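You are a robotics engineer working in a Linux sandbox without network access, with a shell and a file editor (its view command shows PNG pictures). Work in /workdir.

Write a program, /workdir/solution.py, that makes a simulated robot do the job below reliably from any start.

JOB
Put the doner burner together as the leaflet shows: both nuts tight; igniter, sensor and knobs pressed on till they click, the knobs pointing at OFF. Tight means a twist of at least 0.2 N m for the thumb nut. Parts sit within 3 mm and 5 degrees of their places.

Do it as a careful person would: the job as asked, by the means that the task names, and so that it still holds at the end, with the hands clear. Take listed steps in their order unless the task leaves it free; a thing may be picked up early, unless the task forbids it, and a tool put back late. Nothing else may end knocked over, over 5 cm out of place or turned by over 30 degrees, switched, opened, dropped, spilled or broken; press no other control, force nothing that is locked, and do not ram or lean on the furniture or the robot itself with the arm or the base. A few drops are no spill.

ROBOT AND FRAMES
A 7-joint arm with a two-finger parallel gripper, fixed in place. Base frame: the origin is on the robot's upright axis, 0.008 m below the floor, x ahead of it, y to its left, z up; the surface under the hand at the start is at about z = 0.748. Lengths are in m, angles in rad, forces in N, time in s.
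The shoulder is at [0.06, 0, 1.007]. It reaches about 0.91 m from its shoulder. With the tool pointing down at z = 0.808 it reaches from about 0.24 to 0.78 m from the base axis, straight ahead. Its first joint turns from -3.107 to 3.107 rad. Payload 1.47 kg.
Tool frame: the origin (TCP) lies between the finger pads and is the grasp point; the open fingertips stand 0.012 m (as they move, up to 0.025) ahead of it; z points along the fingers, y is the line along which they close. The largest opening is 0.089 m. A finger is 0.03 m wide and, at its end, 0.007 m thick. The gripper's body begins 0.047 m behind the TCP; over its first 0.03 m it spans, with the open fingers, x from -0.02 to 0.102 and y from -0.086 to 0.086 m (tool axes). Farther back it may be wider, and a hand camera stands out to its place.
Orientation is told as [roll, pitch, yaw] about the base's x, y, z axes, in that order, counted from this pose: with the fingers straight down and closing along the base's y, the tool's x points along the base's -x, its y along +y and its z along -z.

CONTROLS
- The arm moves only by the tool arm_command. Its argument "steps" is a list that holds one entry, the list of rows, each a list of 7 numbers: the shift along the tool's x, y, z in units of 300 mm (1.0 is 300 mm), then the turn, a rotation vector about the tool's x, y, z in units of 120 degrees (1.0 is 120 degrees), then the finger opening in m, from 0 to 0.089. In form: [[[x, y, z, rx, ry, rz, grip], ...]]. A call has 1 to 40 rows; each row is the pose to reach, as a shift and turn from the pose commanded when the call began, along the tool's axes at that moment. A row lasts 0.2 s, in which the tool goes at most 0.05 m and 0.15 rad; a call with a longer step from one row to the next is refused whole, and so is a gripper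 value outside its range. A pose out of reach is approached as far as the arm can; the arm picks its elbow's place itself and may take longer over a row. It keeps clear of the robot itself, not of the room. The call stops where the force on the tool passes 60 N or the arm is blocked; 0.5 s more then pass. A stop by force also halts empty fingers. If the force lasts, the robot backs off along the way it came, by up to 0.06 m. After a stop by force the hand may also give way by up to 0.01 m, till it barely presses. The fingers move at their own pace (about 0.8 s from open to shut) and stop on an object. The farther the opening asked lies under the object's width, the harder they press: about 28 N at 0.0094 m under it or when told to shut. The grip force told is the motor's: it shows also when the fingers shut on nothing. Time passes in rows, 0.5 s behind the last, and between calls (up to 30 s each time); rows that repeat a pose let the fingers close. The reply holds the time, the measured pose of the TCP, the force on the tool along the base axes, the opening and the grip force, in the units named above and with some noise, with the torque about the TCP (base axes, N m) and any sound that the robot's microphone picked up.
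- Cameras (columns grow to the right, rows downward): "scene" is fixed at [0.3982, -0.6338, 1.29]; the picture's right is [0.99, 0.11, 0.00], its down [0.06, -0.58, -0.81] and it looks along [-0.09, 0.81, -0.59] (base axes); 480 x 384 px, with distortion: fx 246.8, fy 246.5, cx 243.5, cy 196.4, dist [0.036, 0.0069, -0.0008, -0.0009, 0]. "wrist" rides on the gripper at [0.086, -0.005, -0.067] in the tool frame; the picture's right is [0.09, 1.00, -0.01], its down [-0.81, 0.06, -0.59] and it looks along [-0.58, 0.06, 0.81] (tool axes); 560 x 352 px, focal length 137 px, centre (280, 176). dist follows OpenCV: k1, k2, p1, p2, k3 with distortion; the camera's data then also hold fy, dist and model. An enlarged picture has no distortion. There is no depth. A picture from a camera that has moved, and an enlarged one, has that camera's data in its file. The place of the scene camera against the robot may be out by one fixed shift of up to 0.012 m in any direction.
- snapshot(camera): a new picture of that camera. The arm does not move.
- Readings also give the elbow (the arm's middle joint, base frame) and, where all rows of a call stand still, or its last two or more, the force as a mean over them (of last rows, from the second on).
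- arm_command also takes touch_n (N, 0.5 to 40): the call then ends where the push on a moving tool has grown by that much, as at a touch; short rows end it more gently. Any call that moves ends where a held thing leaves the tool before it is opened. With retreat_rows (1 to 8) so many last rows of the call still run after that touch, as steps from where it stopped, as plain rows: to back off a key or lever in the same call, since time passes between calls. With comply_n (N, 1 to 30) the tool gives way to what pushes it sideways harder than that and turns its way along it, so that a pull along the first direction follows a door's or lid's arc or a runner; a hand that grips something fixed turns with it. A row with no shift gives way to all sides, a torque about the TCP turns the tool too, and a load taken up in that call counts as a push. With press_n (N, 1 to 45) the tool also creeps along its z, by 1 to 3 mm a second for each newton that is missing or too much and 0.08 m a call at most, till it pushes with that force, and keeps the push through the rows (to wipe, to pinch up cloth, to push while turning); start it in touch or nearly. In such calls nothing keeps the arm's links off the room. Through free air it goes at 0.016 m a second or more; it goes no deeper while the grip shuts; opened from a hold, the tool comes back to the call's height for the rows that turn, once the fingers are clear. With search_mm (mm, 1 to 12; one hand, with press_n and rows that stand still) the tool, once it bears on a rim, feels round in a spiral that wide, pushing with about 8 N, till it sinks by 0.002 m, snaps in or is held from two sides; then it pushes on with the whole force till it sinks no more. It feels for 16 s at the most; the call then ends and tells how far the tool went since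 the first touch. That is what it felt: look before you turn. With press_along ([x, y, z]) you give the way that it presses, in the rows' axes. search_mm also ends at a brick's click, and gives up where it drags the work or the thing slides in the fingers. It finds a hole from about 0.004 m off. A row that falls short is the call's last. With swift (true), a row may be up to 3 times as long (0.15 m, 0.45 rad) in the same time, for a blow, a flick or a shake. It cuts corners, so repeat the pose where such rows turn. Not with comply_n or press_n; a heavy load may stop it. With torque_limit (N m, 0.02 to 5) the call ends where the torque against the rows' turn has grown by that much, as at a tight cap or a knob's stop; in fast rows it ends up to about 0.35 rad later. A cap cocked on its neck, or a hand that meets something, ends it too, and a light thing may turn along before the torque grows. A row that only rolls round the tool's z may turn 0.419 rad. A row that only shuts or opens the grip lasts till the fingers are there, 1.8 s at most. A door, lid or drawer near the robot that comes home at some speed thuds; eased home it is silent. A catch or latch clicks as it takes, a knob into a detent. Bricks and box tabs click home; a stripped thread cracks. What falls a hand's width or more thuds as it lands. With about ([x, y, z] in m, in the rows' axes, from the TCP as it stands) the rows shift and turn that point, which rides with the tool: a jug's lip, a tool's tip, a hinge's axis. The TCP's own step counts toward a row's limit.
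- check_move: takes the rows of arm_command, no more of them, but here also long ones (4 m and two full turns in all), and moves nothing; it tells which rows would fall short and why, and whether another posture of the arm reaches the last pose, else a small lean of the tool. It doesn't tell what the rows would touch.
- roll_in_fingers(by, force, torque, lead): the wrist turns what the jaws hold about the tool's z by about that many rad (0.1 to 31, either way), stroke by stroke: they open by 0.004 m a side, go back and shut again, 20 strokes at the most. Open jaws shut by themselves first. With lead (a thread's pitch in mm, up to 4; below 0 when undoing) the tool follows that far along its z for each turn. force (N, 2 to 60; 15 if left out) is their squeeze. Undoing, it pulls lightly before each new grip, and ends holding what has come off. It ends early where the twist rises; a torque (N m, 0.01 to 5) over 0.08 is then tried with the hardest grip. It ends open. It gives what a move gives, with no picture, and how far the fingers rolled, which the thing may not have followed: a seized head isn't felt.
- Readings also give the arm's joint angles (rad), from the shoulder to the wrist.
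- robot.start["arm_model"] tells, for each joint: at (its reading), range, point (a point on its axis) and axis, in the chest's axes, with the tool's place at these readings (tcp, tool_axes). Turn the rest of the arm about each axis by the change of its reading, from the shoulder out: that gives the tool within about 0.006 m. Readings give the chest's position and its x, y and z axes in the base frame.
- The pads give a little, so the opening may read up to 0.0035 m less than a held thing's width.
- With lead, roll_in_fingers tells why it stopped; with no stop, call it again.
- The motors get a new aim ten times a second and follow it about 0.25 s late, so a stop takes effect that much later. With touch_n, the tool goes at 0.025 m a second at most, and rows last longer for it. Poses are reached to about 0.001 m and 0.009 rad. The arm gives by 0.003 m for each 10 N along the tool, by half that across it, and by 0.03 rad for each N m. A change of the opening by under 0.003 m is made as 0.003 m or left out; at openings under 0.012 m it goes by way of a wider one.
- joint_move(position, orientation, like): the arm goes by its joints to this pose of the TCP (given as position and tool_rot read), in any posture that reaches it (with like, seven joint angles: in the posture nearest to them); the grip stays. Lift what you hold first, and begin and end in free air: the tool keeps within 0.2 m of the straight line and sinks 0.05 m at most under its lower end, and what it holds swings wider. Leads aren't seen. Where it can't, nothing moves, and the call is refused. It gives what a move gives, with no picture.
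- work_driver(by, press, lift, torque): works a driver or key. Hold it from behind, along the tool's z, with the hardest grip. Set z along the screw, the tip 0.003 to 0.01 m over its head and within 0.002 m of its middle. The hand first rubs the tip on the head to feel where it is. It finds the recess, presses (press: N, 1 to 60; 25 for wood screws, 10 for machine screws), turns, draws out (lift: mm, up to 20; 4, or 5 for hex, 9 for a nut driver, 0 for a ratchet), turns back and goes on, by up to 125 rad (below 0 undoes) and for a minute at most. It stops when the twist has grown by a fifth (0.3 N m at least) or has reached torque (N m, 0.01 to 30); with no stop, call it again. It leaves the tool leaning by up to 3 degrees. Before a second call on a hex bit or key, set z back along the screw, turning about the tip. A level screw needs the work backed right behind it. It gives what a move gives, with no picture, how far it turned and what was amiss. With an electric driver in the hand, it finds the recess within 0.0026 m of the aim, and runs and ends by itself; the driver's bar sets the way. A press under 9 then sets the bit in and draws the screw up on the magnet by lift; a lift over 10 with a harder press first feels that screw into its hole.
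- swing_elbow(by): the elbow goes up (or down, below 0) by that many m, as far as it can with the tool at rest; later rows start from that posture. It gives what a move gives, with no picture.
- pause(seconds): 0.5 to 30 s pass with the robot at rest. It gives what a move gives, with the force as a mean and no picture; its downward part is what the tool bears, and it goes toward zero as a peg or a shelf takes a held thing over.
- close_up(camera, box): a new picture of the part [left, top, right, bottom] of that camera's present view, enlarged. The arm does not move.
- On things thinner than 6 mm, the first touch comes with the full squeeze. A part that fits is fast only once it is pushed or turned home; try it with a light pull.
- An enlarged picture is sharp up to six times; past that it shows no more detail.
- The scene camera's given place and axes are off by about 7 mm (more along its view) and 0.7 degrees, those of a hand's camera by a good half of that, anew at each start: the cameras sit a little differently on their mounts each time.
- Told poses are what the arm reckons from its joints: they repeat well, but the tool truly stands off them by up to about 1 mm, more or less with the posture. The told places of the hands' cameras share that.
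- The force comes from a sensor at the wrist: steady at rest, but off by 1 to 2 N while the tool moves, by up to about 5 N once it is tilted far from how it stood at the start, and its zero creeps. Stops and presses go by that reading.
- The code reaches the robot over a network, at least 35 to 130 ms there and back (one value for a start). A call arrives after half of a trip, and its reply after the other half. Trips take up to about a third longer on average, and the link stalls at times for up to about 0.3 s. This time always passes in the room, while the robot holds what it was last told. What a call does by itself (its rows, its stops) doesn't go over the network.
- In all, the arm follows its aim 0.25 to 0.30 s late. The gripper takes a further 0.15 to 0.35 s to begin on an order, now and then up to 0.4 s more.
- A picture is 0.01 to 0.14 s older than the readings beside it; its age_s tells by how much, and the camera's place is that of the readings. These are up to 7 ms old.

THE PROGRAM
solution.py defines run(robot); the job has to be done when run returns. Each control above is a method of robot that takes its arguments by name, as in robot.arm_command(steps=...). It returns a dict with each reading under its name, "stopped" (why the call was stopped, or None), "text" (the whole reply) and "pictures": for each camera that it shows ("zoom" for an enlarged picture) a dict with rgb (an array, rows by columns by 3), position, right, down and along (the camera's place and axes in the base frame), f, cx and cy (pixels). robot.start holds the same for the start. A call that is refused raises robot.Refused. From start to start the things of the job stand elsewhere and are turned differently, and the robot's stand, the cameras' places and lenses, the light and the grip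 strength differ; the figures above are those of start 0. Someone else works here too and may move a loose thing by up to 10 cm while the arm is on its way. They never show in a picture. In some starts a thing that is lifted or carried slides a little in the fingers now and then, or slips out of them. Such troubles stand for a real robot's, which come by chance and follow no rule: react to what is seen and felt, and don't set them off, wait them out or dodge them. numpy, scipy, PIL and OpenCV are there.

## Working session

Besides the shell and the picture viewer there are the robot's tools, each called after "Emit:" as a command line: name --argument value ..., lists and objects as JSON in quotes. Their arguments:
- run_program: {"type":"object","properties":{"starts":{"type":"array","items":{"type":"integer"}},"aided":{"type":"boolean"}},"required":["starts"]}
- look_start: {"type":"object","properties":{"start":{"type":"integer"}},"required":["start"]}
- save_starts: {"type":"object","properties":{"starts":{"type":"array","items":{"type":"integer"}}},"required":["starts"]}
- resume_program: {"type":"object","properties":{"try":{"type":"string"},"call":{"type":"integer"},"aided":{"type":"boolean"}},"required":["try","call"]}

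Start 0 reads:
time_s: 0.0
position: [0.3945, 0.3597, 1.0594]
tool_rot: [0.0, 0.0, 0.0]
ft_force: [0.0, 0.0, 0.0]
ft_torque: [0.0, 0.0, 0.0]
grip_width: 0.0888
gripper_force: 0.1
joint angles: [0.798, 0.04, 0.024, 1.728, 0.0, 1.374, -2.32]
elbow: [0.104, 0.0468, 1.298]
chest position: [-0.0002, -0.0, 1.0069]
chest axes: [[1.0, 0.0, 0.0], [0.0, 1.0, 0.0], [0.0, 0.0, 1.0]]
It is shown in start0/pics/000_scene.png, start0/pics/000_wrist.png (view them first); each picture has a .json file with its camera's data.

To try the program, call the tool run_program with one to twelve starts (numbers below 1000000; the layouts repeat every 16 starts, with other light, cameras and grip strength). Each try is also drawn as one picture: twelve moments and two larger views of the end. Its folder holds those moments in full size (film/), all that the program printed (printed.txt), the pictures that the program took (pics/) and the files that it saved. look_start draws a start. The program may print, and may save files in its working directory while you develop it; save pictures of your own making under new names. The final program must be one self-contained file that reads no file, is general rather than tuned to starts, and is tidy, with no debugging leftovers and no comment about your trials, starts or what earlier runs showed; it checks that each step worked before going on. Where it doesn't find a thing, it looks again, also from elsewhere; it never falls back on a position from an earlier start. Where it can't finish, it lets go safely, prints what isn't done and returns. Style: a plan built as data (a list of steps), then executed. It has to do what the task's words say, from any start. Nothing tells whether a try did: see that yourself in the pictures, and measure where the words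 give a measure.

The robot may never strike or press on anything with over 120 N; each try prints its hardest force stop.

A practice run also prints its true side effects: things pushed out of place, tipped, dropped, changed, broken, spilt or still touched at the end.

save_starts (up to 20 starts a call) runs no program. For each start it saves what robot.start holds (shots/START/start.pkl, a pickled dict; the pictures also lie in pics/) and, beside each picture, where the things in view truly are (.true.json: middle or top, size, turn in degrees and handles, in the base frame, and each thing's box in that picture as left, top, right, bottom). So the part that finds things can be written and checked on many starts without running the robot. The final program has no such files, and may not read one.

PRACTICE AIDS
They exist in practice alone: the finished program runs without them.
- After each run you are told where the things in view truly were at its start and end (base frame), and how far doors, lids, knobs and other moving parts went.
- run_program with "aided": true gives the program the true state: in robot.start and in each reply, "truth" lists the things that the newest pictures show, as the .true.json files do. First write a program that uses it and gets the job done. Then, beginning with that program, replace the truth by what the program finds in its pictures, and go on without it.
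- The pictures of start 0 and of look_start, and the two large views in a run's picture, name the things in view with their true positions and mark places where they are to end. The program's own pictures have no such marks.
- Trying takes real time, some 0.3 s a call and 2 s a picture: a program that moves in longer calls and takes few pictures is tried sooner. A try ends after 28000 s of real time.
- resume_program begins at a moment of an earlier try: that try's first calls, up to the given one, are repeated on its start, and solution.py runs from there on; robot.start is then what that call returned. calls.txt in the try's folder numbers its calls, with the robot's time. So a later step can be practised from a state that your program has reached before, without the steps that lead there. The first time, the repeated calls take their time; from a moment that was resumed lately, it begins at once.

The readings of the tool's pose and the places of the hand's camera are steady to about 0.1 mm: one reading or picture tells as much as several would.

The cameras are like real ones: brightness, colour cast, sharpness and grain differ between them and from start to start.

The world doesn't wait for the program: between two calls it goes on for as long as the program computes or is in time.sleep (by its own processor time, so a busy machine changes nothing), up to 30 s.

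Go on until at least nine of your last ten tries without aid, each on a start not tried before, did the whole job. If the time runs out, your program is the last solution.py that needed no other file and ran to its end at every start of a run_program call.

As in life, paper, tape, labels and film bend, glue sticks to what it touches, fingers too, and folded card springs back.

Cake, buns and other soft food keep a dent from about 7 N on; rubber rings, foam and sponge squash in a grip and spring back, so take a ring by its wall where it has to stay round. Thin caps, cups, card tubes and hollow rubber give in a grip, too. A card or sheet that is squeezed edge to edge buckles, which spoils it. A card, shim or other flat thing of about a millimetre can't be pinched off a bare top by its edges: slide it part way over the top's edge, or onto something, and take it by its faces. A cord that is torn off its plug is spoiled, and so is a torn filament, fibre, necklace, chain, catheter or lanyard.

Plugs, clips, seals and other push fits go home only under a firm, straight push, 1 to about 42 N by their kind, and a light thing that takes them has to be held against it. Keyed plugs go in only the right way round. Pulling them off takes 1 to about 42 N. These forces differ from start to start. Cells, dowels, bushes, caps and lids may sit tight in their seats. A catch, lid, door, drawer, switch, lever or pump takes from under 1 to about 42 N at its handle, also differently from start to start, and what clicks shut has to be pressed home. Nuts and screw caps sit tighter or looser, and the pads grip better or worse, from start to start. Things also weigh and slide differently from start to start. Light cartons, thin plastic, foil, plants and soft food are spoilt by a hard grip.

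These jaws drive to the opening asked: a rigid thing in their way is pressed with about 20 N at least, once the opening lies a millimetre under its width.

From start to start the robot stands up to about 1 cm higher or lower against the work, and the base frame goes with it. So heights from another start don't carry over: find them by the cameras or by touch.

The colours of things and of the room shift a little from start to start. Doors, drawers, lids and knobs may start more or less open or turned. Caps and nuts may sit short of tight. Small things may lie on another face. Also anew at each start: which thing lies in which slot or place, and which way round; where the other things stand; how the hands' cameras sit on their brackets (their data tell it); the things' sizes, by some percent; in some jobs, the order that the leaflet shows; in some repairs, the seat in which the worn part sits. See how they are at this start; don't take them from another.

```bash
cd /workdir && ls -laR . | head -50 && cat start0/pics/*.json; nproc; free -g; python3 -c "import cv2, scipy, numpy; print(cv2.__version__, scipy.__version__, numpy.__version__)"; pip list 2>/dev/null
```

```text
.:
total 16
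drwxr-xr-x  4 agent agent 4096 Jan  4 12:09 .
drwxr-xr-x 22 root  root  4096 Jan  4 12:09 ..
drwxr-xr-x  2 agent agent 4096 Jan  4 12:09 pics
drwxr-xr-x  3 agent agent 4096 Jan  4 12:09 start0

./pics:
total 8
drwxr-xr-x 2 agent agent 4096 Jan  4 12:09 .
drwxr-xr-x 4 agent agent 4096 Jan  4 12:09 ..

./start0:
total 12
drwxr-xr-x 3 agent agent 4096 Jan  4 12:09 .
drwxr-xr-x 4 agent agent 4096 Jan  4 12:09 ..
drwxr-xr-x 2 agent agent 4096 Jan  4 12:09 pics

./start0/pics:
total 600
drwxr-xr-x 2 agent agent   4096 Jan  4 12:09 .
drwxr-xr-x 3 agent agent   4096 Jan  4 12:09 ..
-rw-r--r-- 1 agent agent    274 Jan  1  1970 000_scene.json
-rw-r--r-- 1 agent agent 297198 Jan  1  1970 000_scene.png
-rw-r--r-- 1 agent agent    194 Jan  1  1970 000_wrist.json
-rw-r--r-- 1 agent agent 296579 Jan  1  1970 000_wrist.png
{"position": [0.3982, -0.6338, 1.29], "right": [0.9939, 0.1106, 0.0], "down": [0.0648, -0.5826, -0.8101], "along": [-0.0896, 0.8052, -0.5862], "f": 246.8, "cx": 243.5, "cy": 196.4, "fy": 246.5, "dist": [0.036, 0.0069, -0.0008, -0.0009, 0], "model": "radial", "age_s": 0.019}{"position": [0.3096, 0.355, 1.127], "right": [-0.0859, 0.9962, 0.014], "down": [0.8061, 0.0612, 0.5885], "along": [0.5855, 0.0618, -0.8083], "f": 136.9, "cx": 280.0, "cy": 176.0, "age_s": 0.04}2
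               total        used        free      shared  buff/cache   available
Mem:               3           0           3           0           0           3
Swap:              0           0           0
4.12.0 1.16.1 2.3.5
```

View /workdir/start0/pics/000_scene.png

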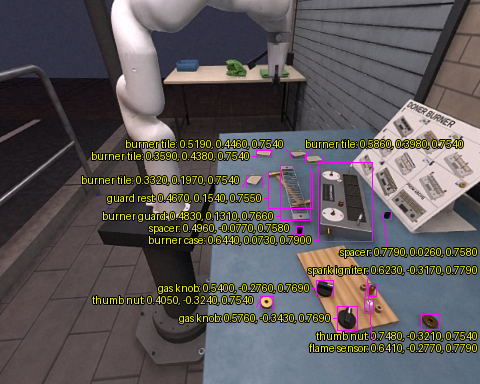

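View /workdir/start0/pics/000_wrist.png

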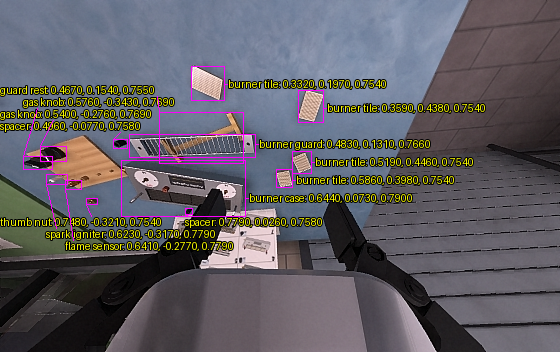

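Emit:
save_starts --starts '[0,1,2,3,4,5,6,7,8,9,10,11,12,13,14,15]'

```text
shots/0: start.pkl, pics/000_scene.true.json, pics/000_wrist.true.json
shots/1: start.pkl, pics/000_scene.true.json, pics/000_wrist.true.json
shots/2: start.pkl, pics/000_scene.true.json, pics/000_wrist.true.json
shots/3: start.pkl, pics/000_scene.true.json, pics/000_wrist.true.json
shots/4: start.pkl, pics/000_scene.true.json, pics/000_wrist.true.json
shots/5: start.pkl, pics/000_scene.true.json, pics/000_wrist.true.json
shots/6: start.pkl, pics/000_scene.true.json, pics/000_wrist.true.json
shots/7: start.pkl, pics/000_scene.true.json, pics/000_wrist.true.json
shots/8: start.pkl, pics/000_scene.true.json, pics/000_wrist.true.json
shots/9: start.pkl, pics/000_scene.true.json, pics/000_wrist.true.json
shots/10: start.pkl, pics/000_scene.true.json, pics/000_wrist.true.json
shots/11: start.pkl, pics/000_scene.true.json, pics/000_wrist.true.json
shots/12: start.pkl, pics/000_scene.true.json, pics/000_wrist.true.json
shots/13: start.pkl, pics/000_scene.true.json, pics/000_wrist.true.json
shots/14: start.pkl, pics/000_scene.true.json, pics/000_wrist.true.json
shots/15: start.pkl, pics/000_scene.true.json, pics/000_wrist.true.json
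```

Emit:
look_start --start 0

```text
time_s: 0.0
position: [0.3945, 0.3597, 1.0594]
tool_rot: [0.0, 0.0, 0.0]
ft_force: [0.0, 0.0, 0.0]
ft_torque: [0.0, 0.0, 0.0]
grip_width: 0.0888
gripper_force: 0.1
joint angles: [0.798, 0.04, 0.024, 1.728, 0.0, 1.374, -2.32]
elbow: [0.104, 0.0468, 1.298]
chest position: [-0.0002, -0.0, 1.0069]
chest axes: [[1.0, 0.0, 0.0], [0.0, 1.0, 0.0], [0.0, 0.0, 1.0]]
pictures: runs/002_start0/pics/000_scene.png, runs/002_start0/pics/000_wrist.png
```

```bash
cd /workdir && ls shots/0 shots/0/pics; cat shots/0/pics/000_scene.true.json | python3 -m json.tool --compact; python3 -c "
import pickle
d=pickle.load(open('shots/0/start.pkl','rb'))
for k,v in d.items():
    if k!='pictures': print(k,':',v)
for k,v in d['pictures'].items():
    print(k,{a:(b if a!='rgb' else b.shape) for a,b in v.items()})
"; pip list; python3 --version; which gcc g++ cc
```

```text
shots/0:
pics
start.pkl

shots/0/pics:
000_scene.json
000_scene.png
000_scene.true.json
000_wrist.json
000_wrist.png
000_wrist.true.json
{"time_s":0.0,"things":[{"name":"burner case","centre":[0.644,0.073,0.79],"size":[0.365,0.142,0.085],"yaw":-98.0,"tilt":0,"foot_top_z":[0.748,0.833],"box":[318,162,372,241]},{"name":"burner tile","centre":[0.332,0.197,0.754],"size":[0.062,0.043,0.012],"yaw":71.0,"tilt":0,"foot_top_z":[0.748,0.76],"box":[246,175,262,187]},{"name":"burner tile","centre":[0.359,0.438,0.754],"size":[0.062,0.043,0.012],"yaw":-8.0,"tilt":0,"foot_top_z":[0.748,0.76],"box":[256,150,271,157]},{"name":"burner tile","centre":[0.586,0.398,0.754],"size":[0.062,0.043,0.012],"yaw":-162.0,"tilt":0,"foot_top_z":[0.748,0.76],"box":[305,155,322,163]},{"name":"burner tile","centre":[0.519,0.446,0.754],"size":[0.062,0.043,0.012],"yaw":31.0,"tilt":0,"foot_top_z":[0.748,0.76],"box":[290,151,306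,159]},{"name":"burner guard","centre":[0.483,0.131,0.766],"size":[0.334,0.053,0.008],"yaw":-83.0,"tilt":3,"foot_top_z":[0.759,0.773],"box":[280,165,310,220]},{"name":"spacer","centre":[0.496,-0.077,0.758],"size":[0.017,0.017,0.021],"yaw":-118.0,"tilt":0,"foot_top_z":[0.748,0.769],"box":[296,226,303,234]},{"name":"spacer","centre":[0.779,0.026,0.758],"size":[0.017,0.017,0.021],"yaw":4.0,"tilt":0,"foot_top_z":[0.748,0.769],"box":[383,211,391,219]},{"name":"thumb nut","centre":[0.748,-0.321,0.754],"size":[0.027,0.027,0.013],"yaw":58.0,"tilt":0,"foot_top_z":[0.748,0.761],"box":[421,314,439,329]},{"name":"gas knob","centre":[0.54,-0.276,0.769],"size":[0.036,0.036,0.027],"yaw":-105.0,"tilt":0,"foot_top_z":[0.755,0.782],"box":[316,280,333,297]},{"name":"spark igniter","centre":[0.623,-0.317,0.779],"size":[0.011,0.011,0.048],"yaw":-154.0,"tilt":0,"foot_top_z":[0.755,0.804],"box":[364,299,373,313]},{"name":"thumb nut","centre":[0.405,-0.324,0.754],"size":[0.027,0.027,0.013],"yaw":-178.0,"tilt":0,"foot_top_z":[0.748,0.761],"box":[260,296,273,309]},{"name":"gas knob","centre":[0.576,-0.343,0.769],"size":[0.036,0.036,0.027],"yaw":-19.0,"tilt":0,"foot_top_z":[0.755,0.782],"box":[337,306,357,330]},{"name":"flame sensor","centre":[0.641,-0.277,0.779],"size":[0.011,0.011,0.048],"yaw":-18.0,"tilt":0,"foot_top_z":[0.755,0.804],"box":[368,283,376,296]},{"name":"guard rest","centre":[0.467,0.154,0.755],"size":[0.225,0.073,0.015],"yaw":-66.0,"tilt":0,"foot_top_z":[0.748,0.762],"box":[268,171,312,208]}]}
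stopped : None
text : time_s: 0.0
position: [0.3945, 0.3597, 1.0594]
tool_rot: [0.0, 0.0, 0.0]
ft_force: [0.0, 0.0, 0.0]
ft_torque: [0.0, 0.0, 0.0]
grip_width: 0.0888
gripper_force: 0.1
joint angles: [0.798, 0.04, 0.024, 1.728, 0.0, 1.374, -2.32]
elbow: [0.104, 0.0468, 1.298]
chest position: [-0.0002, -0.0, 1.0069]
chest axes: [[1.0, 0.0, 0.0], [0.0, 1.0, 0.0], [0.0, 0.0, 1.0]]
time_s : 0.0
position : [0.3945, 0.3597, 1.0594]
tool_rot : [0.0, 0.0, 0.0]
ft_force : [0.0, 0.0, 0.0]
ft_torque : [0.0, 0.0, 0.0]
grip_width : 0.0888
gripper_force : 0.1
joint angles : [0.798, 0.04, 0.024, 1.728, 0.0, 1.374, -2.32]
elbow : [0.104, 0.0468, 1.298]
chest position : [-0.0002, -0.0, 1.0069]
chest axes : [[1.0, 0.0, 0.0], [0.0, 1.0, 0.0], [0.0, 0.0, 1.0]]
arm_model : {'at': [0.79779, 0.03997, 0.02409, 1.72857, -0.00035, 1.37305, -2.31937], 'range': [[-3.05433, 3.05433], [-2.02458, 2.05949], [-3.05433, 3.05433], [-0.05236, 3.15905], [-3.05433, 3.05433], [-1.65806, 3.10669], [-3.05433, 3.05433]], 'point': [[0.06, 0.0, 0.0], [0.06, 0.0, 0.0], [0.0682, 0.0084, 0.2928], [0.1039, 0.0468, 0.2907], [0.3429, 0.3039, 0.2993], [0.3429, 0.3039, 0.2993], [0.3946, 0.3596, 0.2023]], 'axis': [[0.0, 0.0, 1.0], [-0.7158, 0.6983, 0.0], [0.0279, 0.0286, 0.9992], [-0.7324, 0.6808, 0.001], [0.6674, 0.7183, -0.1965], [-0.7325, 0.6808, 0.0006], [-0.0005, 0.0003, -1.0]], 'slides': [False, False, False, False, False, False, False], 'tcp': [0.3945, 0.3597, 0.0525], 'tool_axes': [[-1.0, 0.0002, 0.0005], [0.0002, 1.0, 0.0003], [-0.0005, 0.0003, -1.0]]}
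scene {'position': array([ 0.3982, -0.6338,  1.29  ]), 'right': array([0.9939, 0.1106, 0.    ]), 'down': array([ 0.0648, -0.5826, -0.8101]), 'along': array([-0.0896,  0.8052, -0.5862]), 'f': 246.8, 'cx': 243.5, 'cy': 196.4, 'fy': 246.5, 'dist': array([ 0.036 ,  0.0069, -0.0008, -0.0009,  0.    ]), 'model': 'radial', 'age_s': 0.019, 'rgb': (384, 480, 3)}
wrist {'position': array([0.3096, 0.355 , 1.127 ]), 'right': array([-0.0859,  0.9962,  0.014 ]), 'down': array([0.8061, 0.0612, 0.5885]), 'along': array([ 0.5855,  0.0618, -0.8083]), 'f': 136.9, 'cx': 280.0, 'cy': 176.0, 'age_s': 0.04, 'rgb': (352, 560, 3)}
Python 3.13.15bash: pip: command not found
which: no gcc in (/usr/local/sbin:/usr/local/bin:/usr/sbin:/usr/bin:/sbin:/bin)
which: no g++ in (/usr/local/sbin:/usr/local/bin:/usr/sbin:/usr/bin:/sbin:/bin)
which: no cc in (/usr/local/sbin:/usr/local/bin:/usr/sbin:/usr/bin:/sbin:/bin)
```

```bash
cd /workdir && mkdir -p tmp && python3 -c "
import pickle, numpy as np, cv2, json
ims=[];ws=[]
for s in range(16):
    d=pickle.load(open(f'shots/{s}/start.pkl','rb'))
    ims.append(d['pictures']['scene']['rgb']); ws.append(d['pictures']['wrist']['rgb'])
    print(s,d['position'],d['tool_rot'],d['chest position'],d['pictures']['scene']['position'],d['pictures']['scene']['along'],d['pictures']['scene']['f'],d['pictures']['wrist']['f'],d['pictures']['wrist']['position']-d['position'],d['pictures']['wrist']['along'], ims[-1].shape, ws[-1].shape)
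for k in range(2):
    m=np.vstack([np.hstack(ims[k*8+i*4:k*8+i*4+4]) for i in range(2)])
    cv2.imwrite(f'tmp/scenes{k}.png',m[:,:,::-1])
m=np.vstack([np.hstack(ws[i*4:i*4+4]) for i in range(4)])
cv2.imwrite(f'tmp/wrists.png',m[:,:,::-1])
for s in range(16):
    t=json.load(open(f'shots/{s}/pics/000_scene.true.json'))
    print('--',s)
    for x in sorted(t['things'],key=lambda x:x['name']): print(x['name'],x['centre'],x['size'],x['yaw'],x['tilt'],x['foot_top_z'], {k:v for k,v in x.items() if k not in ('name','centre','size','yaw','tilt','foot_top_z','box')})
"
```

```text
0 [0.3945, 0.3597, 1.0594] [0.0, 0.0, 0.0] [-0.0002, -0.0, 1.0069] [ 0.3982 -0.6338  1.29  ] [-0.0896  0.8052 -0.5862] 246.8 136.9 [-0.0849 -0.0047  0.0676] [ 0.5855  0.0618 -0.8083] (384, 480, 3) (352, 560, 3)
1 [0.3802, -0.0017, 1.0993] [0.0, 0.0, -0.002] [0.0001, -0.0, 1.0071] [ 0.2239 -0.632   1.2826] [ 0.1963  0.891  -0.4094] 240.9 164.9 [-0.0887  0.0047  0.0666] [ 0.4463 -0.0175 -0.8947] (384, 480, 3) (352, 560, 3)
2 [0.3924, -0.0124, 1.0534] [0.0, -0.002, 0.002] [0.0001, -0.0001, 1.0072] [0.0623 0.6401 1.2805] [ 0.6099 -0.4909 -0.6221] 220.7 160.1 [-0.091  -0.001   0.0679] [ 0.47    0.0286 -0.8822] (384, 480, 3) (352, 560, 3)
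3 [0.4589, 0.0588, 1.0278] [0.002, 0.0, 0.0] [0.0, 0.0002, 1.0068] [0.229  0.4897 1.2882] [ 0.4471 -0.5116 -0.7338] 250.0 148.4 [-0.0878 -0.0034  0.0627] [ 0.4598 -0.0653 -0.8856] (384, 480, 3) (352, 560, 3)
4 [0.3969, 0.2367, 1.0609] [0.0, 0.002, -0.002] [-0.0002, 0.0001, 1.007] [ 0.0627 -0.4883  1.2871] [ 0.6289  0.5772 -0.5209] 229.0 157.5 [-0.0829  0.0057  0.0616] [ 0.5846  0.0202 -0.8111] (384, 480, 3) (352, 560, 3)
5 [0.2619, -0.3905, 1.0362] [-0.002, -0.003, 0.0] [-0.0, -0.0, 1.0072] [ 0.3982 -0.6421  1.4378] [-0.0906  0.3914 -0.9158] 232.4 163.6 [-0.0913  0.0048  0.0619] [ 0.5271  0.0537 -0.8481] (384, 480, 3) (352, 560, 3)
6 [0.4022, 0.0191, 1.0403] [-0.002, -0.002, 0.005] [-0.0001, -0.0001, 1.0071] [0.403  0.6361 1.2865] [ 0.1486 -0.6888 -0.7096] 216.3 165.1 [-0.0876  0.0051  0.0647] [ 0.4842  0.0477 -0.8737] (384, 480, 3) (352, 560, 3)
7 [0.3872, -0.3005, 1.0039] [0.0, 0.0, 0.0] [0.0, -0.0001, 1.0069] [0.4016 0.491  1.4443] [ 0.0772 -0.4444 -0.8925] 190.4 162.1 [-0.0861 -0.0046  0.063 ] [ 0.4835  0.0099 -0.8753] (384, 480, 3) (352, 560, 3)
8 [0.3637, 0.2954, 1.0811] [0.0, -0.002, 0.0] [-0.0, -0.0, 1.0071] [ 0.0626 -0.4875  1.2939] [ 0.625   0.622  -0.4717] 254.0 172.7 [-0.0941 -0.0025  0.0668] [ 0.5882 -0.0636 -0.8063] (384, 480, 3) (352, 560, 3)
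9 [0.4228, 0.2851, 1.0499] [0.0, 0.0, 0.0] [0.0002, -0.0001, 1.0072] [ 0.0647 -0.49    1.2934] [ 0.7263  0.4939 -0.478 ] 250.4 168.6 [-0.0889  0.0051  0.0656] [ 0.5703 -0.0175 -0.8213] (384, 480, 3) (352, 560, 3)
10 [0.4034, -0.1932, 1.0501] [-0.002, 0.0, 0.002] [0.0001, -0.0002, 1.007] [0.0638 0.4938 1.4329] [ 0.6831 -0.3061 -0.6631] 217.4 155.7 [-0.0851 -0.0022  0.064 ] [ 0.4708 -0.0394 -0.8814] (384, 480, 3) (352, 560, 3)
11 [0.4587, -0.0616, 1.0275] [0.0, 0.0, 0.0] [0.0001, -0.0001, 1.0072] [0.2289 0.4903 1.2705] [ 0.442  -0.4789 -0.7585] 193.7 145.4 [-0.0888 -0.0038  0.0646] [ 0.5052  0.0214 -0.8628] (384, 480, 3) (352, 560, 3)
12 [0.4162, -0.1506, 1.0856] [0.002, 0.0, 0.002] [-0.0, -0.0002, 1.0069] [0.2307 0.6359 1.2829] [ 0.526  -0.6999 -0.4832] 222.8 156.1 [-0.0831 -0.0026  0.0641] [ 0.5774 -0.0492 -0.815 ] (384, 480, 3) (352, 560, 3)
13 [0.4422, 0.1367, 1.0224] [0.002, -0.002, 0.0] [0.0001, 0.0001, 1.0068] [ 0.2285 -0.6356  1.2827] [ 0.4243  0.7131 -0.5582] 189.8 163.0 [-0.0887 -0.0056  0.0682] [ 0.481  -0.0485 -0.8754] (384, 480, 3) (352, 560, 3)
14 [0.5293, 0.044, 1.0365] [0.0, 0.0, -0.002] [-0.0, -0.0001, 1.007] [ 0.2288 -0.487   1.4473] [ 0.4376  0.642  -0.6296] 203.5 142.7 [-0.0892 -0.0031  0.0673] [ 0.4988  0.045  -0.8656] (384, 480, 3) (352, 560, 3)
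15 [0.4287, -0.2432, 1.055] [0.0, 0.0, 0.004] [0.0, -0.0001, 1.007] [0.2268 0.4864 1.2778] [ 0.3392 -0.677  -0.6532] 242.6 160.4 [-0.0908  0.0024  0.0625] [ 0.5725 -0.0492 -0.8184] (384, 480, 3) (352, 560, 3)
-- 0
burner case [0.644, 0.073, 0.79] [0.365, 0.142, 0.085] -98.0 0 [0.748, 0.833] {}
burner guard [0.483, 0.131, 0.766] [0.334, 0.053, 0.008] -83.0 3 [0.759, 0.773] {}
burner tile [0.332, 0.197, 0.754] [0.062, 0.043, 0.012] 71.0 0 [0.748, 0.76] {}
burner tile [0.359, 0.438, 0.754] [0.062, 0.043, 0.012] -8.0 0 [0.748, 0.76] {}
burner tile [0.586, 0.398, 0.754] [0.062, 0.043, 0.012] -162.0 0 [0.748, 0.76] {}
burner tile [0.519, 0.446, 0.754] [0.062, 0.043, 0.012] 31.0 0 [0.748, 0.76] {}
flame sensor [0.641, -0.277, 0.779] [0.011, 0.011, 0.048] -18.0 0 [0.755, 0.804] {}
gas knob [0.54, -0.276, 0.769] [0.036, 0.036, 0.027] -105.0 0 [0.755, 0.782] {}
gas knob [0.576, -0.343, 0.769] [0.036, 0.036, 0.027] -19.0 0 [0.755, 0.782] {}
guard rest [0.467, 0.154, 0.755] [0.225, 0.073, 0.015] -66.0 0 [0.748, 0.762] {}
spacer [0.496, -0.077, 0.758] [0.017, 0.017, 0.021] -118.0 0 [0.748, 0.769] {}
spacer [0.779, 0.026, 0.758] [0.017, 0.017, 0.021] 4.0 0 [0.748, 0.769] {}
spark igniter [0.623, -0.317, 0.779] [0.011, 0.011, 0.048] -154.0 0 [0.755, 0.804] {}
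thumb nut [0.748, -0.321, 0.754] [0.027, 0.027, 0.013] 58.0 0 [0.748, 0.761] {}
thumb nut [0.405, -0.324, 0.754] [0.027, 0.027, 0.013] -178.0 0 [0.748, 0.761] {}
-- 1
burner case [0.653, 0.353, 0.779] [0.36, 0.141, 0.084] -88.0 0 [0.737, 0.821] {}
burner guard [0.498, 0.238, 0.755] [0.33, 0.052, 0.008] -85.0 0 [0.751, 0.759] {}
burner tile [0.37, 0.539, 0.743] [0.061, 0.042, 0.012] 109.0 0 [0.737, 0.749] {}
burner tile [0.25, 0.558, 0.743] [0.061, 0.042, 0.012] -46.0 0 [0.737, 0.749] {}
burner tile [0.461, 0.592, 0.743] [0.061, 0.042, 0.012] -130.0 0 [0.737, 0.749] {}
burner tile [0.284, 0.317, 0.743] [0.061, 0.042, 0.012] 132.0 0 [0.737, 0.749] {}
flame sensor [0.658, -0.076, 0.768] [0.011, 0.011, 0.048] -64.0 0 [0.744, 0.792] {}
gas knob [0.581, -0.068, 0.757] [0.036, 0.036, 0.026] -107.0 0 [0.744, 0.771] {}
gas knob [0.737, -0.086, 0.75] [0.036, 0.036, 0.026] -21.0 0 [0.737, 0.763] {}
parts board [0.614, -0.089, 0.747] [0.216, 0.141, 0.021] -59.0 0 [0.737, 0.757] {}
spacer [0.449, 0.097, 0.747] [0.017, 0.017, 0.021] 6.0 0 [0.737, 0.757] {}
spacer [0.428, 0.137, 0.747] [0.017, 0.017, 0.021] -36.0 0 [0.737, 0.757] {}
spark igniter [0.678, -0.118, 0.768] [0.011, 0.011, 0.048] -22.0 0 [0.744, 0.792] {}
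thumb nut [0.495, -0.123, 0.743] [0.026, 0.026, 0.013] 59.0 0 [0.737, 0.75] {}
thumb nut [0.751, 0.019, 0.743] [0.026, 0.026, 0.013] -85.0 0 [0.737, 0.75] {}
-- 2
burner case [0.676, -0.073, 0.786] [0.409, 0.16, 0.096] -114.0 0 [0.738, 0.834] {}
burner guard [0.52, 0.03, 0.756] [0.375, 0.06, 0.009] 66.0 0 [0.752, 0.761] {}
burner tile [0.801, 0.21, 0.745] [0.069, 0.048, 0.014] -75.0 0 [0.738, 0.752] {}
burner tile [0.682, 0.259, 0.745] [0.069, 0.048, 0.014] 68.0 0 [0.738, 0.752] {}
burner tile [0.454, 0.054, 0.745] [0.069, 0.048, 0.014] 118.0 0 [0.738, 0.752] {}
burner tile [0.408, 0.22, 0.745] [0.069, 0.048, 0.014] 2.0 0 [0.738, 0.752] {}
flame sensor [0.53, -0.459, 0.773] [0.013, 0.013, 0.054] -173.0 0 [0.746, 0.801] {}
gas knob [0.429, -0.358, 0.761] [0.04, 0.04, 0.03] 130.0 0 [0.746, 0.776] {}
gas knob [0.273, -0.366, 0.753] [0.04, 0.04, 0.03] -113.0 0 [0.738, 0.768] {}
guard rest [0.54, 0.021, 0.745] [0.209, 0.068, 0.014] -109.0 0 [0.738, 0.752] {}
spacer [0.494, -0.58, 0.75] [0.019, 0.019, 0.023] 85.0 0 [0.738, 0.761] {}
spacer [0.417, -0.151, 0.75] [0.019, 0.019, 0.023] -106.0 0 [0.738, 0.761] {}
spark igniter [0.538, -0.398, 0.773] [0.013, 0.013, 0.054] 173.0 0 [0.746, 0.801] {}
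thumb nut [0.485, -0.456, 0.754] [0.03, 0.03, 0.015] 28.0 0 [0.746, 0.761] {}
thumb nut [0.63, -0.338, 0.745] [0.03, 0.03, 0.015] 138.0 0 [0.738, 0.753] {}
-- 3
burner case [0.673, -0.03, 0.794] [0.386, 0.151, 0.09] -86.0 0 [0.748, 0.839] {}
burner guard [0.413, -0.043, 0.766] [0.354, 0.056, 0.008] 107.0 6 [0.757, 0.774] {}
burner tile [0.684, 0.238, 0.755] [0.065, 0.045, 0.013] 22.0 0 [0.749, 0.762] {}
burner tile [0.324, 0.369, 0.755] [0.065, 0.045, 0.013] 171.0 0 [0.749, 0.762] {}
burner tile [0.426, 0.393, 0.755] [0.065, 0.045, 0.013] -137.0 0 [0.749, 0.762] {}
burner tile [0.514, 0.265, 0.755] [0.065, 0.045, 0.013] -121.0 0 [0.749, 0.762] {}
flame sensor [0.629, -0.474, 0.782] [0.012, 0.012, 0.051] -63.0 0 [0.757, 0.808] {}
gas knob [0.466, -0.349, 0.767] [0.038, 0.038, 0.028] 177.0 14 [0.747, 0.786] {}
gas knob [0.589, -0.424, 0.771] [0.038, 0.038, 0.028] -57.0 0 [0.757, 0.785] {}
guard rest [0.435, -0.027, 0.756] [0.214, 0.07, 0.015] -68.0 0 [0.748, 0.764] {}
spacer [0.355, -0.281, 0.76] [0.018, 0.018, 0.022] -52.0 0 [0.748, 0.771] {}
spacer [0.591, -0.316, 0.768] [0.018, 0.018, 0.022] -127.0 0 [0.757, 0.779] {}
spark igniter [0.613, -0.377, 0.782] [0.012, 0.012, 0.051] 108.0 0 [0.757, 0.808] {}
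thumb nut [0.699, -0.525, 0.756] [0.028, 0.028, 0.014] 103.0 0 [0.748, 0.763] {}
thumb nut [0.479, -0.249, 0.756] [0.028, 0.028, 0.014] -1.0 0 [0.748, 0.763] {}
-- 4
burner case [0.678, 0.143, 0.788] [0.387, 0.151, 0.091] -88.0 0 [0.743, 0.834] {}
burner guard [0.498, 0.118, 0.759] [0.355, 0.056, 0.008] 105.0 4 [0.753, 0.766] {}
burner tile [0.71, 0.513, 0.75] [0.066, 0.045, 0.013] -97.0 0 [0.743, 0.756] {}
burner tile [0.426, 0.462, 0.75] [0.066, 0.045, 0.013] -149.0 0 [0.743, 0.756] {}
burner tile [0.568, 0.521, 0.75] [0.066, 0.045, 0.013] -44.0 0 [0.743, 0.756] {}
burner tile [0.345, 0.214, 0.75] [0.066, 0.045, 0.013] -25.0 0 [0.743, 0.756] {}
flame sensor [0.689, -0.231, 0.777] [0.012, 0.012, 0.051] 18.0 0 [0.751, 0.802] {}
gas knob [0.639, -0.244, 0.765] [0.038, 0.038, 0.028] -57.0 0 [0.751, 0.779] {}
gas knob [0.556, -0.414, 0.757] [0.038, 0.038, 0.028] -156.0 0 [0.743, 0.771] {}
guard rest [0.521, 0.13, 0.75] [0.233, 0.075, 0.014] -77.0 0 [0.743, 0.757] {}
spacer [0.441, 0.007, 0.754] [0.018, 0.018, 0.022] -97.0 0 [0.743, 0.765] {}
spacer [0.366, -0.063, 0.754] [0.018, 0.018, 0.022] -54.0 0 [0.743, 0.765] {}
spark igniter [0.64, -0.31, 0.777] [0.012, 0.012, 0.051] -4.0 0 [0.751, 0.802] {}
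thumb nut [0.724, -0.133, 0.758] [0.028, 0.028, 0.014] -93.0 0 [0.751, 0.765] {}
thumb nut [0.43, -0.144, 0.75] [0.028, 0.028, 0.014] 124.0 0 [0.743, 0.757] {}
-- 5
burner case [0.63, -0.271, 0.786] [0.372, 0.145, 0.087] -106.0 0 [0.742, 0.829] {}
burner guard [0.453, -0.285, 0.759] [0.341, 0.054, 0.008] 54.0 0 [0.755, 0.763] {}
burner tile [0.742, 0.105, 0.748] [0.063, 0.044, 0.013] 71.0 0 [0.742, 0.755] {}
burner tile [0.41, -0.015, 0.748] [0.063, 0.044, 0.013] -47.0 0 [0.742, 0.755] {}
burner tile [0.708, 0.006, 0.748] [0.063, 0.044, 0.013] -10.0 0 [0.742, 0.755] {}
burner tile [0.511, -0.026, 0.748] [0.063, 0.044, 0.013] -50.0 0 [0.742, 0.755] {}
flame sensor [0.482, -0.665, 0.774] [0.012, 0.012, 0.049] -102.0 0 [0.75, 0.799] {}
gas knob [0.279, -0.405, 0.756] [0.037, 0.037, 0.027] -144.0 0 [0.742, 0.769] {}
gas knob [0.304, -0.657, 0.756] [0.037, 0.037, 0.027] 108.0 0 [0.742, 0.769] {}
guard rest [0.443, -0.277, 0.749] [0.237, 0.077, 0.014] -106.0 0 [0.742, 0.756] {}
parts board [0.455, -0.591, 0.753] [0.223, 0.145, 0.021] -108.0 0 [0.742, 0.763] {}
spacer [0.492, -0.518, 0.76] [0.017, 0.017, 0.021] 146.0 0 [0.75, 0.771] {}
spacer [0.426, -0.727, 0.753] [0.017, 0.017, 0.021] -8.0 0 [0.742, 0.763] {}
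spark igniter [0.472, -0.615, 0.774] [0.012, 0.012, 0.049] 153.0 0 [0.75, 0.799] {}
thumb nut [0.612, -0.51, 0.749] [0.027, 0.027, 0.014] 66.0 0 [0.742, 0.756] {}
thumb nut [0.431, -0.489, 0.757] [0.027, 0.027, 0.014] -10.0 0 [0.75, 0.763] {}
-- 6
burner case [0.678, 0.138, 0.793] [0.401, 0.157, 0.094] -80.0 0 [0.746, 0.84] {}
burner guard [0.474, 0.124, 0.764] [0.368, 0.058, 0.008] 87.0 0 [0.76, 0.769] {}
burner tile [0.605, 0.526, 0.753] [0.068, 0.047, 0.014] 151.0 0 [0.746, 0.759] {}
burner tile [0.594, 0.443, 0.753] [0.068, 0.047, 0.014] -33.0 0 [0.746, 0.759] {}
burner tile [0.513, 0.38, 0.753] [0.068, 0.047, 0.014] -2.0 0 [0.746, 0.759] {}
burner tile [0.378, 0.187, 0.753] [0.068, 0.047, 0.014] -12.0 0 [0.746, 0.759] {}
flame sensor [0.61, -0.303, 0.781] [0.013, 0.013, 0.053] 61.0 0 [0.754, 0.807] {}
gas knob [0.548, -0.21, 0.769] [0.04, 0.04, 0.029] 32.0 0 [0.754, 0.783] {}
gas knob [0.581, -0.324, 0.769] [0.04, 0.04, 0.029] -35.0 0 [0.754, 0.783] {}
guard rest [0.487, 0.114, 0.753] [0.212, 0.069, 0.014] -80.0 0 [0.746, 0.76] {}
parts board [0.566, -0.227, 0.757] [0.24, 0.157, 0.023] -73.0 0 [0.746, 0.769] {}
spacer [0.493, -0.129, 0.766] [0.019, 0.019, 0.023] -79.0 0 [0.754, 0.777] {}
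spacer [0.74, -0.291, 0.757] [0.019, 0.019, 0.023] -171.0 0 [0.746, 0.769] {}
spark igniter [0.625, -0.23, 0.781] [0.013, 0.013, 0.053] 138.0 0 [0.754, 0.807] {}
thumb nut [0.482, -0.213, 0.761] [0.029, 0.029, 0.015] -171.0 0 [0.754, 0.769] {}
thumb nut [0.322, -0.283, 0.753] [0.029, 0.029, 0.015] 114.0 0 [0.746, 0.76] {}
-- 7
burner case [0.656, 0.205, 0.791] [0.366, 0.143, 0.086] -84.0 0 [0.748, 0.834] {}
burner guard [0.507, 0.182, 0.767] [0.336, 0.053, 0.008] -91.0 0 [0.763, 0.771] {}
burner tile [0.473, 0.682, 0.754] [0.062, 0.043, 0.012] 43.0 0 [0.748, 0.76] {}
burner tile [0.709, 0.5, 0.754] [0.062, 0.043, 0.012] -161.0 0 [0.748, 0.76] {}
burner tile [0.31, 0.418, 0.754] [0.062, 0.043, 0.012] -37.0 0 [0.748, 0.76] {}
burner tile [0.547, 0.479, 0.754] [0.062, 0.043, 0.012] -9.0 0 [0.748, 0.76] {}
flame sensor [0.713, -0.215, 0.78] [0.011, 0.011, 0.049] 79.0 0 [0.756, 0.804] {}
gas knob [0.492, -0.183, 0.761] [0.036, 0.036, 0.027] -140.0 0 [0.748, 0.775] {}
gas knob [0.64, -0.231, 0.769] [0.036, 0.036, 0.027] -50.0 0 [0.756, 0.782] {}
parts board [0.62, -0.175, 0.759] [0.22, 0.143, 0.021] -65.0 0 [0.748, 0.769] {}
spark igniter [0.671, -0.195, 0.78] [0.011, 0.011, 0.049] 10.0 0 [0.756, 0.804] {}
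thumb nut [0.408, -0.204, 0.755] [0.027, 0.027, 0.013] 69.0 0 [0.748, 0.761] {}
thumb nut [0.42, 0.116, 0.755] [0.027, 0.027, 0.013] 6.0 0 [0.748, 0.761] {}
-- 8
burner case [0.725, 0.194, 0.792] [0.37, 0.145, 0.087] -73.0 0 [0.749, 0.836] {}
burner guard [0.517, 0.262, 0.766] [0.339, 0.054, 0.008] -96.0 0 [0.762, 0.77] {}
burner tile [0.438, 0.471, 0.755] [0.063, 0.043, 0.013] -44.0 0 [0.749, 0.762] {}
burner tile [0.682, 0.459, 0.755] [0.063, 0.043, 0.013] -125.0 0 [0.749, 0.762] {}
burner tile [0.344, 0.226, 0.755] [0.063, 0.043, 0.013] 30.0 0 [0.749, 0.762] {}
burner tile [0.467, 0.629, 0.755] [0.063, 0.043, 0.013] 122.0 0 [0.749, 0.762] {}
flame sensor [0.753, -0.22, 0.781] [0.012, 0.012, 0.049] 95.0 0 [0.757, 0.806] {}
gas knob [0.55, -0.112, 0.763] [0.037, 0.037, 0.027] -166.0 0 [0.749, 0.776] {}
gas knob [0.627, -0.259, 0.77] [0.037, 0.037, 0.027] 16.0 0 [0.757, 0.784] {}
guard rest [0.537, 0.266, 0.756] [0.207, 0.067, 0.013] -86.0 0 [0.749, 0.762] {}
spacer [0.523, -0.252, 0.76] [0.017, 0.017, 0.021] 158.0 0 [0.749, 0.77] {}
spacer [0.62, -0.015, 0.76] [0.017, 0.017, 0.021] -13.0 0 [0.749, 0.77] {}
spark igniter [0.717, -0.154, 0.781] [0.012, 0.012, 0.049] -49.0 0 [0.757, 0.806] {}
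thumb nut [0.744, -0.092, 0.764] [0.027, 0.027, 0.013] -104.0 0 [0.757, 0.77] {}
thumb nut [0.835, -0.109, 0.756] [0.027, 0.027, 0.013] -124.0 0 [0.749, 0.763] {}
-- 9
burner case [0.709, 0.038, 0.793] [0.381, 0.149, 0.089] -92.0 0 [0.749, 0.838] {}
burner guard [0.535, 0.022, 0.767] [0.35, 0.056, 0.008] 113.0 0 [0.763, 0.771] {}
burner tile [0.519, 0.399, 0.755] [0.065, 0.045, 0.013] 79.0 0 [0.749, 0.761] {}
burner tile [0.385, 0.11, 0.755] [0.065, 0.045, 0.013] 13.0 0 [0.749, 0.761] {}
burner tile [0.511, 0.263, 0.755] [0.065, 0.045, 0.013] 142.0 0 [0.749, 0.761] {}
burner tile [0.629, 0.404, 0.755] [0.065, 0.045, 0.013] -86.0 0 [0.749, 0.761] {}
flame sensor [0.597, -0.299, 0.782] [0.012, 0.012, 0.051] 80.0 0 [0.757, 0.807] {}
gas knob [0.516, -0.254, 0.77] [0.038, 0.038, 0.028] -168.0 0 [0.757, 0.784] {}
gas knob [0.62, -0.462, 0.763] [0.038, 0.038, 0.028] -117.0 0 [0.749, 0.776] {}
guard rest [0.554, 0.027, 0.756] [0.239, 0.078, 0.014] -80.0 0 [0.749, 0.763] {}
spacer [0.439, -0.005, 0.76] [0.018, 0.018, 0.022] 130.0 0 [0.749, 0.77] {}
spacer [0.724, -0.378, 0.76] [0.018, 0.018, 0.022] -22.0 0 [0.749, 0.77] {}
spark igniter [0.595, -0.392, 0.782] [0.012, 0.012, 0.051] -113.0 0 [0.757, 0.807] {}
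thumb nut [0.753, -0.258, 0.756] [0.028, 0.028, 0.014] 45.0 0 [0.749, 0.763] {}
thumb nut [0.489, -0.012, 0.756] [0.028, 0.028, 0.014] 118.0 0 [0.749, 0.763] {}
-- 10
burner case [0.723, 0.026, 0.778] [0.4, 0.156, 0.094] -85.0 0 [0.731, 0.825] {}
burner guard [0.55, 0.078, 0.75] [0.367, 0.058, 0.008] 83.0 0 [0.746, 0.754] {}
burner tile [0.592, 0.542, 0.738] [0.068, 0.047, 0.014] -160.0 0 [0.731, 0.745] {}
burner tile [0.763, 0.371, 0.738] [0.068, 0.047, 0.014] -91.0 0 [0.731, 0.745] {}
burner tile [0.444, 0.381, 0.738] [0.068, 0.047, 0.014] -8.0 0 [0.731, 0.745] {}
burner tile [0.629, 0.341, 0.738] [0.068, 0.047, 0.014] -35.0 0 [0.731, 0.745] {}
flame sensor [0.67, -0.304, 0.766] [0.013, 0.013, 0.053] -55.0 0 [0.74, 0.793] {}
gas knob [0.624, -0.366, 0.754] [0.04, 0.04, 0.029] -52.0 0 [0.74, 0.769] {}
gas knob [0.549, -0.477, 0.746] [0.04, 0.04, 0.029] 153.0 0 [0.731, 0.76] {}
guard rest [0.55, 0.078, 0.739] [0.236, 0.077, 0.015] -97.0 0 [0.731, 0.746] {}
parts board [0.606, -0.306, 0.743] [0.24, 0.156, 0.023] -73.0 0 [0.731, 0.754] {}
spacer [0.503, -0.153, 0.743] [0.019, 0.019, 0.023] -39.0 0 [0.731, 0.754] {}
spacer [0.382, -0.31, 0.743] [0.019, 0.019, 0.023] 161.0 0 [0.731, 0.754] {}
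spark igniter [0.687, -0.369, 0.766] [0.013, 0.013, 0.053] 158.0 0 [0.74, 0.793] {}
thumb nut [0.759, -0.297, 0.739] [0.029, 0.029, 0.015] -57.0 0 [0.731, 0.746] {}
thumb nut [0.594, -0.256, 0.747] [0.029, 0.029, 0.015] -117.0 0 [0.74, 0.754] {}
-- 11
burner case [0.649, 0.099, 0.777] [0.394, 0.154, 0.092] -64.0 0 [0.731, 0.823] {}
burner guard [0.456, 0.095, 0.75] [0.362, 0.058, 0.008] 103.0 0 [0.746, 0.754] {}
burner tile [0.355, 0.44, 0.738] [0.067, 0.046, 0.013] -44.0 0 [0.731, 0.744] {}
burner tile [0.754, 0.421, 0.738] [0.067, 0.046, 0.013] -36.0 0 [0.731, 0.744] {}
burner tile [0.659, 0.355, 0.738] [0.067, 0.046, 0.013] 155.0 0 [0.731, 0.744] {}
burner tile [0.531, 0.398, 0.738] [0.067, 0.046, 0.013] -7.0 0 [0.731, 0.744] {}
flame sensor [0.719, -0.375, 0.765] [0.012, 0.012, 0.052] -119.0 0 [0.739, 0.791] {}
gas knob [0.344, -0.25, 0.745] [0.039, 0.039, 0.029] 162.0 0 [0.731, 0.76] {}
gas knob [0.631, -0.373, 0.753] [0.039, 0.039, 0.029] -22.0 0 [0.739, 0.768] {}
guard rest [0.442, 0.118, 0.738] [0.223, 0.072, 0.015] -72.0 0 [0.731, 0.746] {}
parts board [0.648, -0.333, 0.742] [0.236, 0.154, 0.023] -55.0 0 [0.731, 0.753] {}
spacer [0.527, -0.105, 0.742] [0.018, 0.018, 0.023] -84.0 0 [0.731, 0.753] {}
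spacer [0.528, -0.393, 0.742] [0.018, 0.018, 0.023] -148.0 0 [0.731, 0.753] {}
spark igniter [0.694, -0.357, 0.765] [0.012, 0.012, 0.052] 56.0 0 [0.739, 0.791] {}
thumb nut [0.463, -0.45, 0.738] [0.029, 0.029, 0.014] 146.0 0 [0.731, 0.745] {}
thumb nut [0.421, -0.386, 0.738] [0.029, 0.029, 0.014] -51.0 0 [0.731, 0.745] {}
-- 12
burner case [0.698, -0.09, 0.784] [0.399, 0.156, 0.094] -84.0 0 [0.738, 0.831] {}
burner guard [0.516, -0.096, 0.756] [0.366, 0.058, 0.008] 88.0 4 [0.747, 0.764] {}
burner tile [0.637, 0.158, 0.744] [0.068, 0.047, 0.014] 86.0 0 [0.738, 0.751] {}
burner tile [0.709, 0.233, 0.744] [0.068, 0.047, 0.014] -52.0 0 [0.738, 0.751] {}
burner tile [0.633, 0.283, 0.744] [0.068, 0.047, 0.014] 135.0 0 [0.738, 0.751] {}
burner tile [0.336, 0.062, 0.744] [0.068, 0.047, 0.014] 71.0 0 [0.738, 0.751] {}
flame sensor [0.574, -0.551, 0.773] [0.012, 0.012, 0.053] 1.0 0 [0.746, 0.799] {}
gas knob [0.501, -0.425, 0.761] [0.04, 0.04, 0.029] -119.0 0 [0.746, 0.775] {}
gas knob [0.4, -0.479, 0.752] [0.04, 0.04, 0.029] 93.0 0 [0.738, 0.767] {}
guard rest [0.533, -0.084, 0.745] [0.231, 0.075, 0.014] -89.0 0 [0.738, 0.752] {}
spacer [0.462, -0.196, 0.749] [0.019, 0.019, 0.023] 55.0 0 [0.738, 0.761] {}
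spacer [0.454, -0.275, 0.749] [0.019, 0.019, 0.023] 105.0 0 [0.738, 0.761] {}
spark igniter [0.609, -0.474, 0.773] [0.012, 0.012, 0.053] -102.0 0 [0.746, 0.799] {}
thumb nut [0.729, -0.359, 0.745] [0.029, 0.029, 0.015] 96.0 0 [0.738, 0.752] {}
thumb nut [0.438, -0.353, 0.745] [0.029, 0.029, 0.015] -79.0 0 [0.738, 0.752] {}
-- 13
burner case [0.655, 0.205, 0.785] [0.394, 0.154, 0.092] -90.0 0 [0.739, 0.832] {}
burner guard [0.508, 0.222, 0.758] [0.362, 0.058, 0.008] -94.0 0 [0.753, 0.763] {}
burner tile [0.421, 0.466, 0.746] [0.067, 0.046, 0.013] -171.0 0 [0.739, 0.753] {}
burner tile [0.314, 0.566, 0.746] [0.067, 0.046, 0.013] 135.0 0 [0.739, 0.753] {}
burner tile [0.365, 0.213, 0.746] [0.067, 0.046, 0.013] -49.0 0 [0.739, 0.753] {}
burner tile [0.615, 0.531, 0.746] [0.067, 0.046, 0.013] -48.0 0 [0.739, 0.753] {}
flame sensor [0.645, -0.177, 0.774] [0.012, 0.012, 0.052] 49.0 0 [0.747, 0.8] {}
gas knob [0.463, -0.175, 0.754] [0.039, 0.039, 0.029] -159.0 0 [0.739, 0.768] {}
gas knob [0.591, -0.356, 0.754] [0.039, 0.039, 0.029] -97.0 0 [0.739, 0.768] {}
guard rest [0.514, 0.216, 0.747] [0.209, 0.068, 0.015] -86.0 0 [0.739, 0.754] {}
parts board [0.618, -0.161, 0.75] [0.236, 0.154, 0.023] -61.0 0 [0.739, 0.762] {}
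spacer [0.505, -0.354, 0.75] [0.018, 0.018, 0.023] 18.0 0 [0.739, 0.762] {}
spacer [0.703, -0.069, 0.75] [0.018, 0.018, 0.023] 68.0 0 [0.739, 0.762] {}
spark igniter [0.679, -0.228, 0.774] [0.012, 0.012, 0.052] -115.0 0 [0.747, 0.8] {}
thumb nut [0.592, -0.1, 0.755] [0.029, 0.029, 0.014] -152.0 0 [0.747, 0.762] {}
thumb nut [0.86, -0.068, 0.746] [0.029, 0.029, 0.014] -86.0 0 [0.739, 0.754] {}
-- 14
burner case [0.7, 0.169, 0.791] [0.387, 0.151, 0.091] -72.0 0 [0.745, 0.836] {}
burner guard [0.492, 0.218, 0.763] [0.355, 0.056, 0.008] 89.0 0 [0.759, 0.767] {}
burner tile [0.561, 0.454, 0.752] [0.066, 0.045, 0.013] 101.0 0 [0.745, 0.759] {}
burner tile [0.298, 0.396, 0.752] [0.066, 0.045, 0.013] 51.0 0 [0.745, 0.759] {}
burner tile [0.543, 0.586, 0.752] [0.066, 0.045, 0.013] 178.0 0 [0.745, 0.759] {}
burner tile [0.777, 0.412, 0.752] [0.066, 0.045, 0.013] 78.0 0 [0.745, 0.759] {}
flame sensor [0.65, -0.239, 0.779] [0.012, 0.012, 0.051] -3.0 0 [0.753, 0.805] {}
gas knob [0.562, -0.266, 0.768] [0.038, 0.038, 0.028] -37.0 0 [0.753, 0.782] {}
gas knob [0.494, -0.343, 0.76] [0.038, 0.038, 0.028] 7.0 0 [0.745, 0.774] {}
guard rest [0.492, 0.218, 0.752] [0.207, 0.067, 0.014] -91.0 0 [0.745, 0.759] {}
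parts board [0.61, -0.238, 0.756] [0.232, 0.151, 0.022] -94.0 0 [0.745, 0.768] {}
spacer [0.758, -0.152, 0.756] [0.018, 0.018, 0.022] 15.0 0 [0.745, 0.768] {}
spacer [0.503, -0.281, 0.756] [0.018, 0.018, 0.022] -125.0 0 [0.745, 0.768] {}
spark igniter [0.651, -0.299, 0.779] [0.012, 0.012, 0.051] 148.0 0 [0.753, 0.805] {}
thumb nut [0.835, -0.163, 0.752] [0.028, 0.028, 0.014] 84.0 0 [0.745, 0.76] {}
thumb nut [0.392, -0.25, 0.752] [0.028, 0.028, 0.014] 177.0 0 [0.745, 0.76] {}
-- 15
burner case [0.701, -0.066, 0.781] [0.374, 0.146, 0.088] -80.0 0 [0.737, 0.824] {}
burner guard [0.54, -0.052, 0.754] [0.343, 0.055, 0.008] -94.0 0 [0.75, 0.758] {}
burner tile [0.548, 0.196, 0.743] [0.063, 0.044, 0.013] 69.0 0 [0.737, 0.749] {}
burner tile [0.33, 0.118, 0.743] [0.063, 0.044, 0.013] -14.0 0 [0.737, 0.749] {}
burner tile [0.556, 0.43, 0.743] [0.063, 0.044, 0.013] 60.0 0 [0.737, 0.749] {}
burner tile [0.654, 0.291, 0.743] [0.063, 0.044, 0.013] 158.0 0 [0.737, 0.749] {}
flame sensor [0.66, -0.424, 0.769] [0.012, 0.012, 0.05] -137.0 0 [0.744, 0.794] {}
gas knob [0.579, -0.428, 0.758] [0.037, 0.037, 0.027] -96.0 0 [0.744, 0.772] {}
gas knob [0.351, -0.461, 0.75] [0.037, 0.037, 0.027] -8.0 0 [0.737, 0.764] {}
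guard rest [0.531, -0.027, 0.743] [0.228, 0.074, 0.013] -81.0 0 [0.737, 0.75] {}
parts board [0.609, -0.4, 0.747] [0.224, 0.146, 0.021] -99.0 0 [0.737, 0.758] {}
spacer [0.522, -0.26, 0.747] [0.018, 0.018, 0.021] 67.0 0 [0.737, 0.758] {}
spacer [0.474, -0.363, 0.747] [0.018, 0.018, 0.021] -80.0 0 [0.737, 0.758] {}
spark igniter [0.631, -0.462, 0.769] [0.012, 0.012, 0.05] -47.0 0 [0.744, 0.794] {}
thumb nut [0.467, -0.2, 0.744] [0.027, 0.027, 0.014] 175.0 0 [0.737, 0.75] {}
thumb nut [0.363, -0.038, 0.744] [0.027, 0.027, 0.014] -2.0 0 [0.737, 0.75] {}
```

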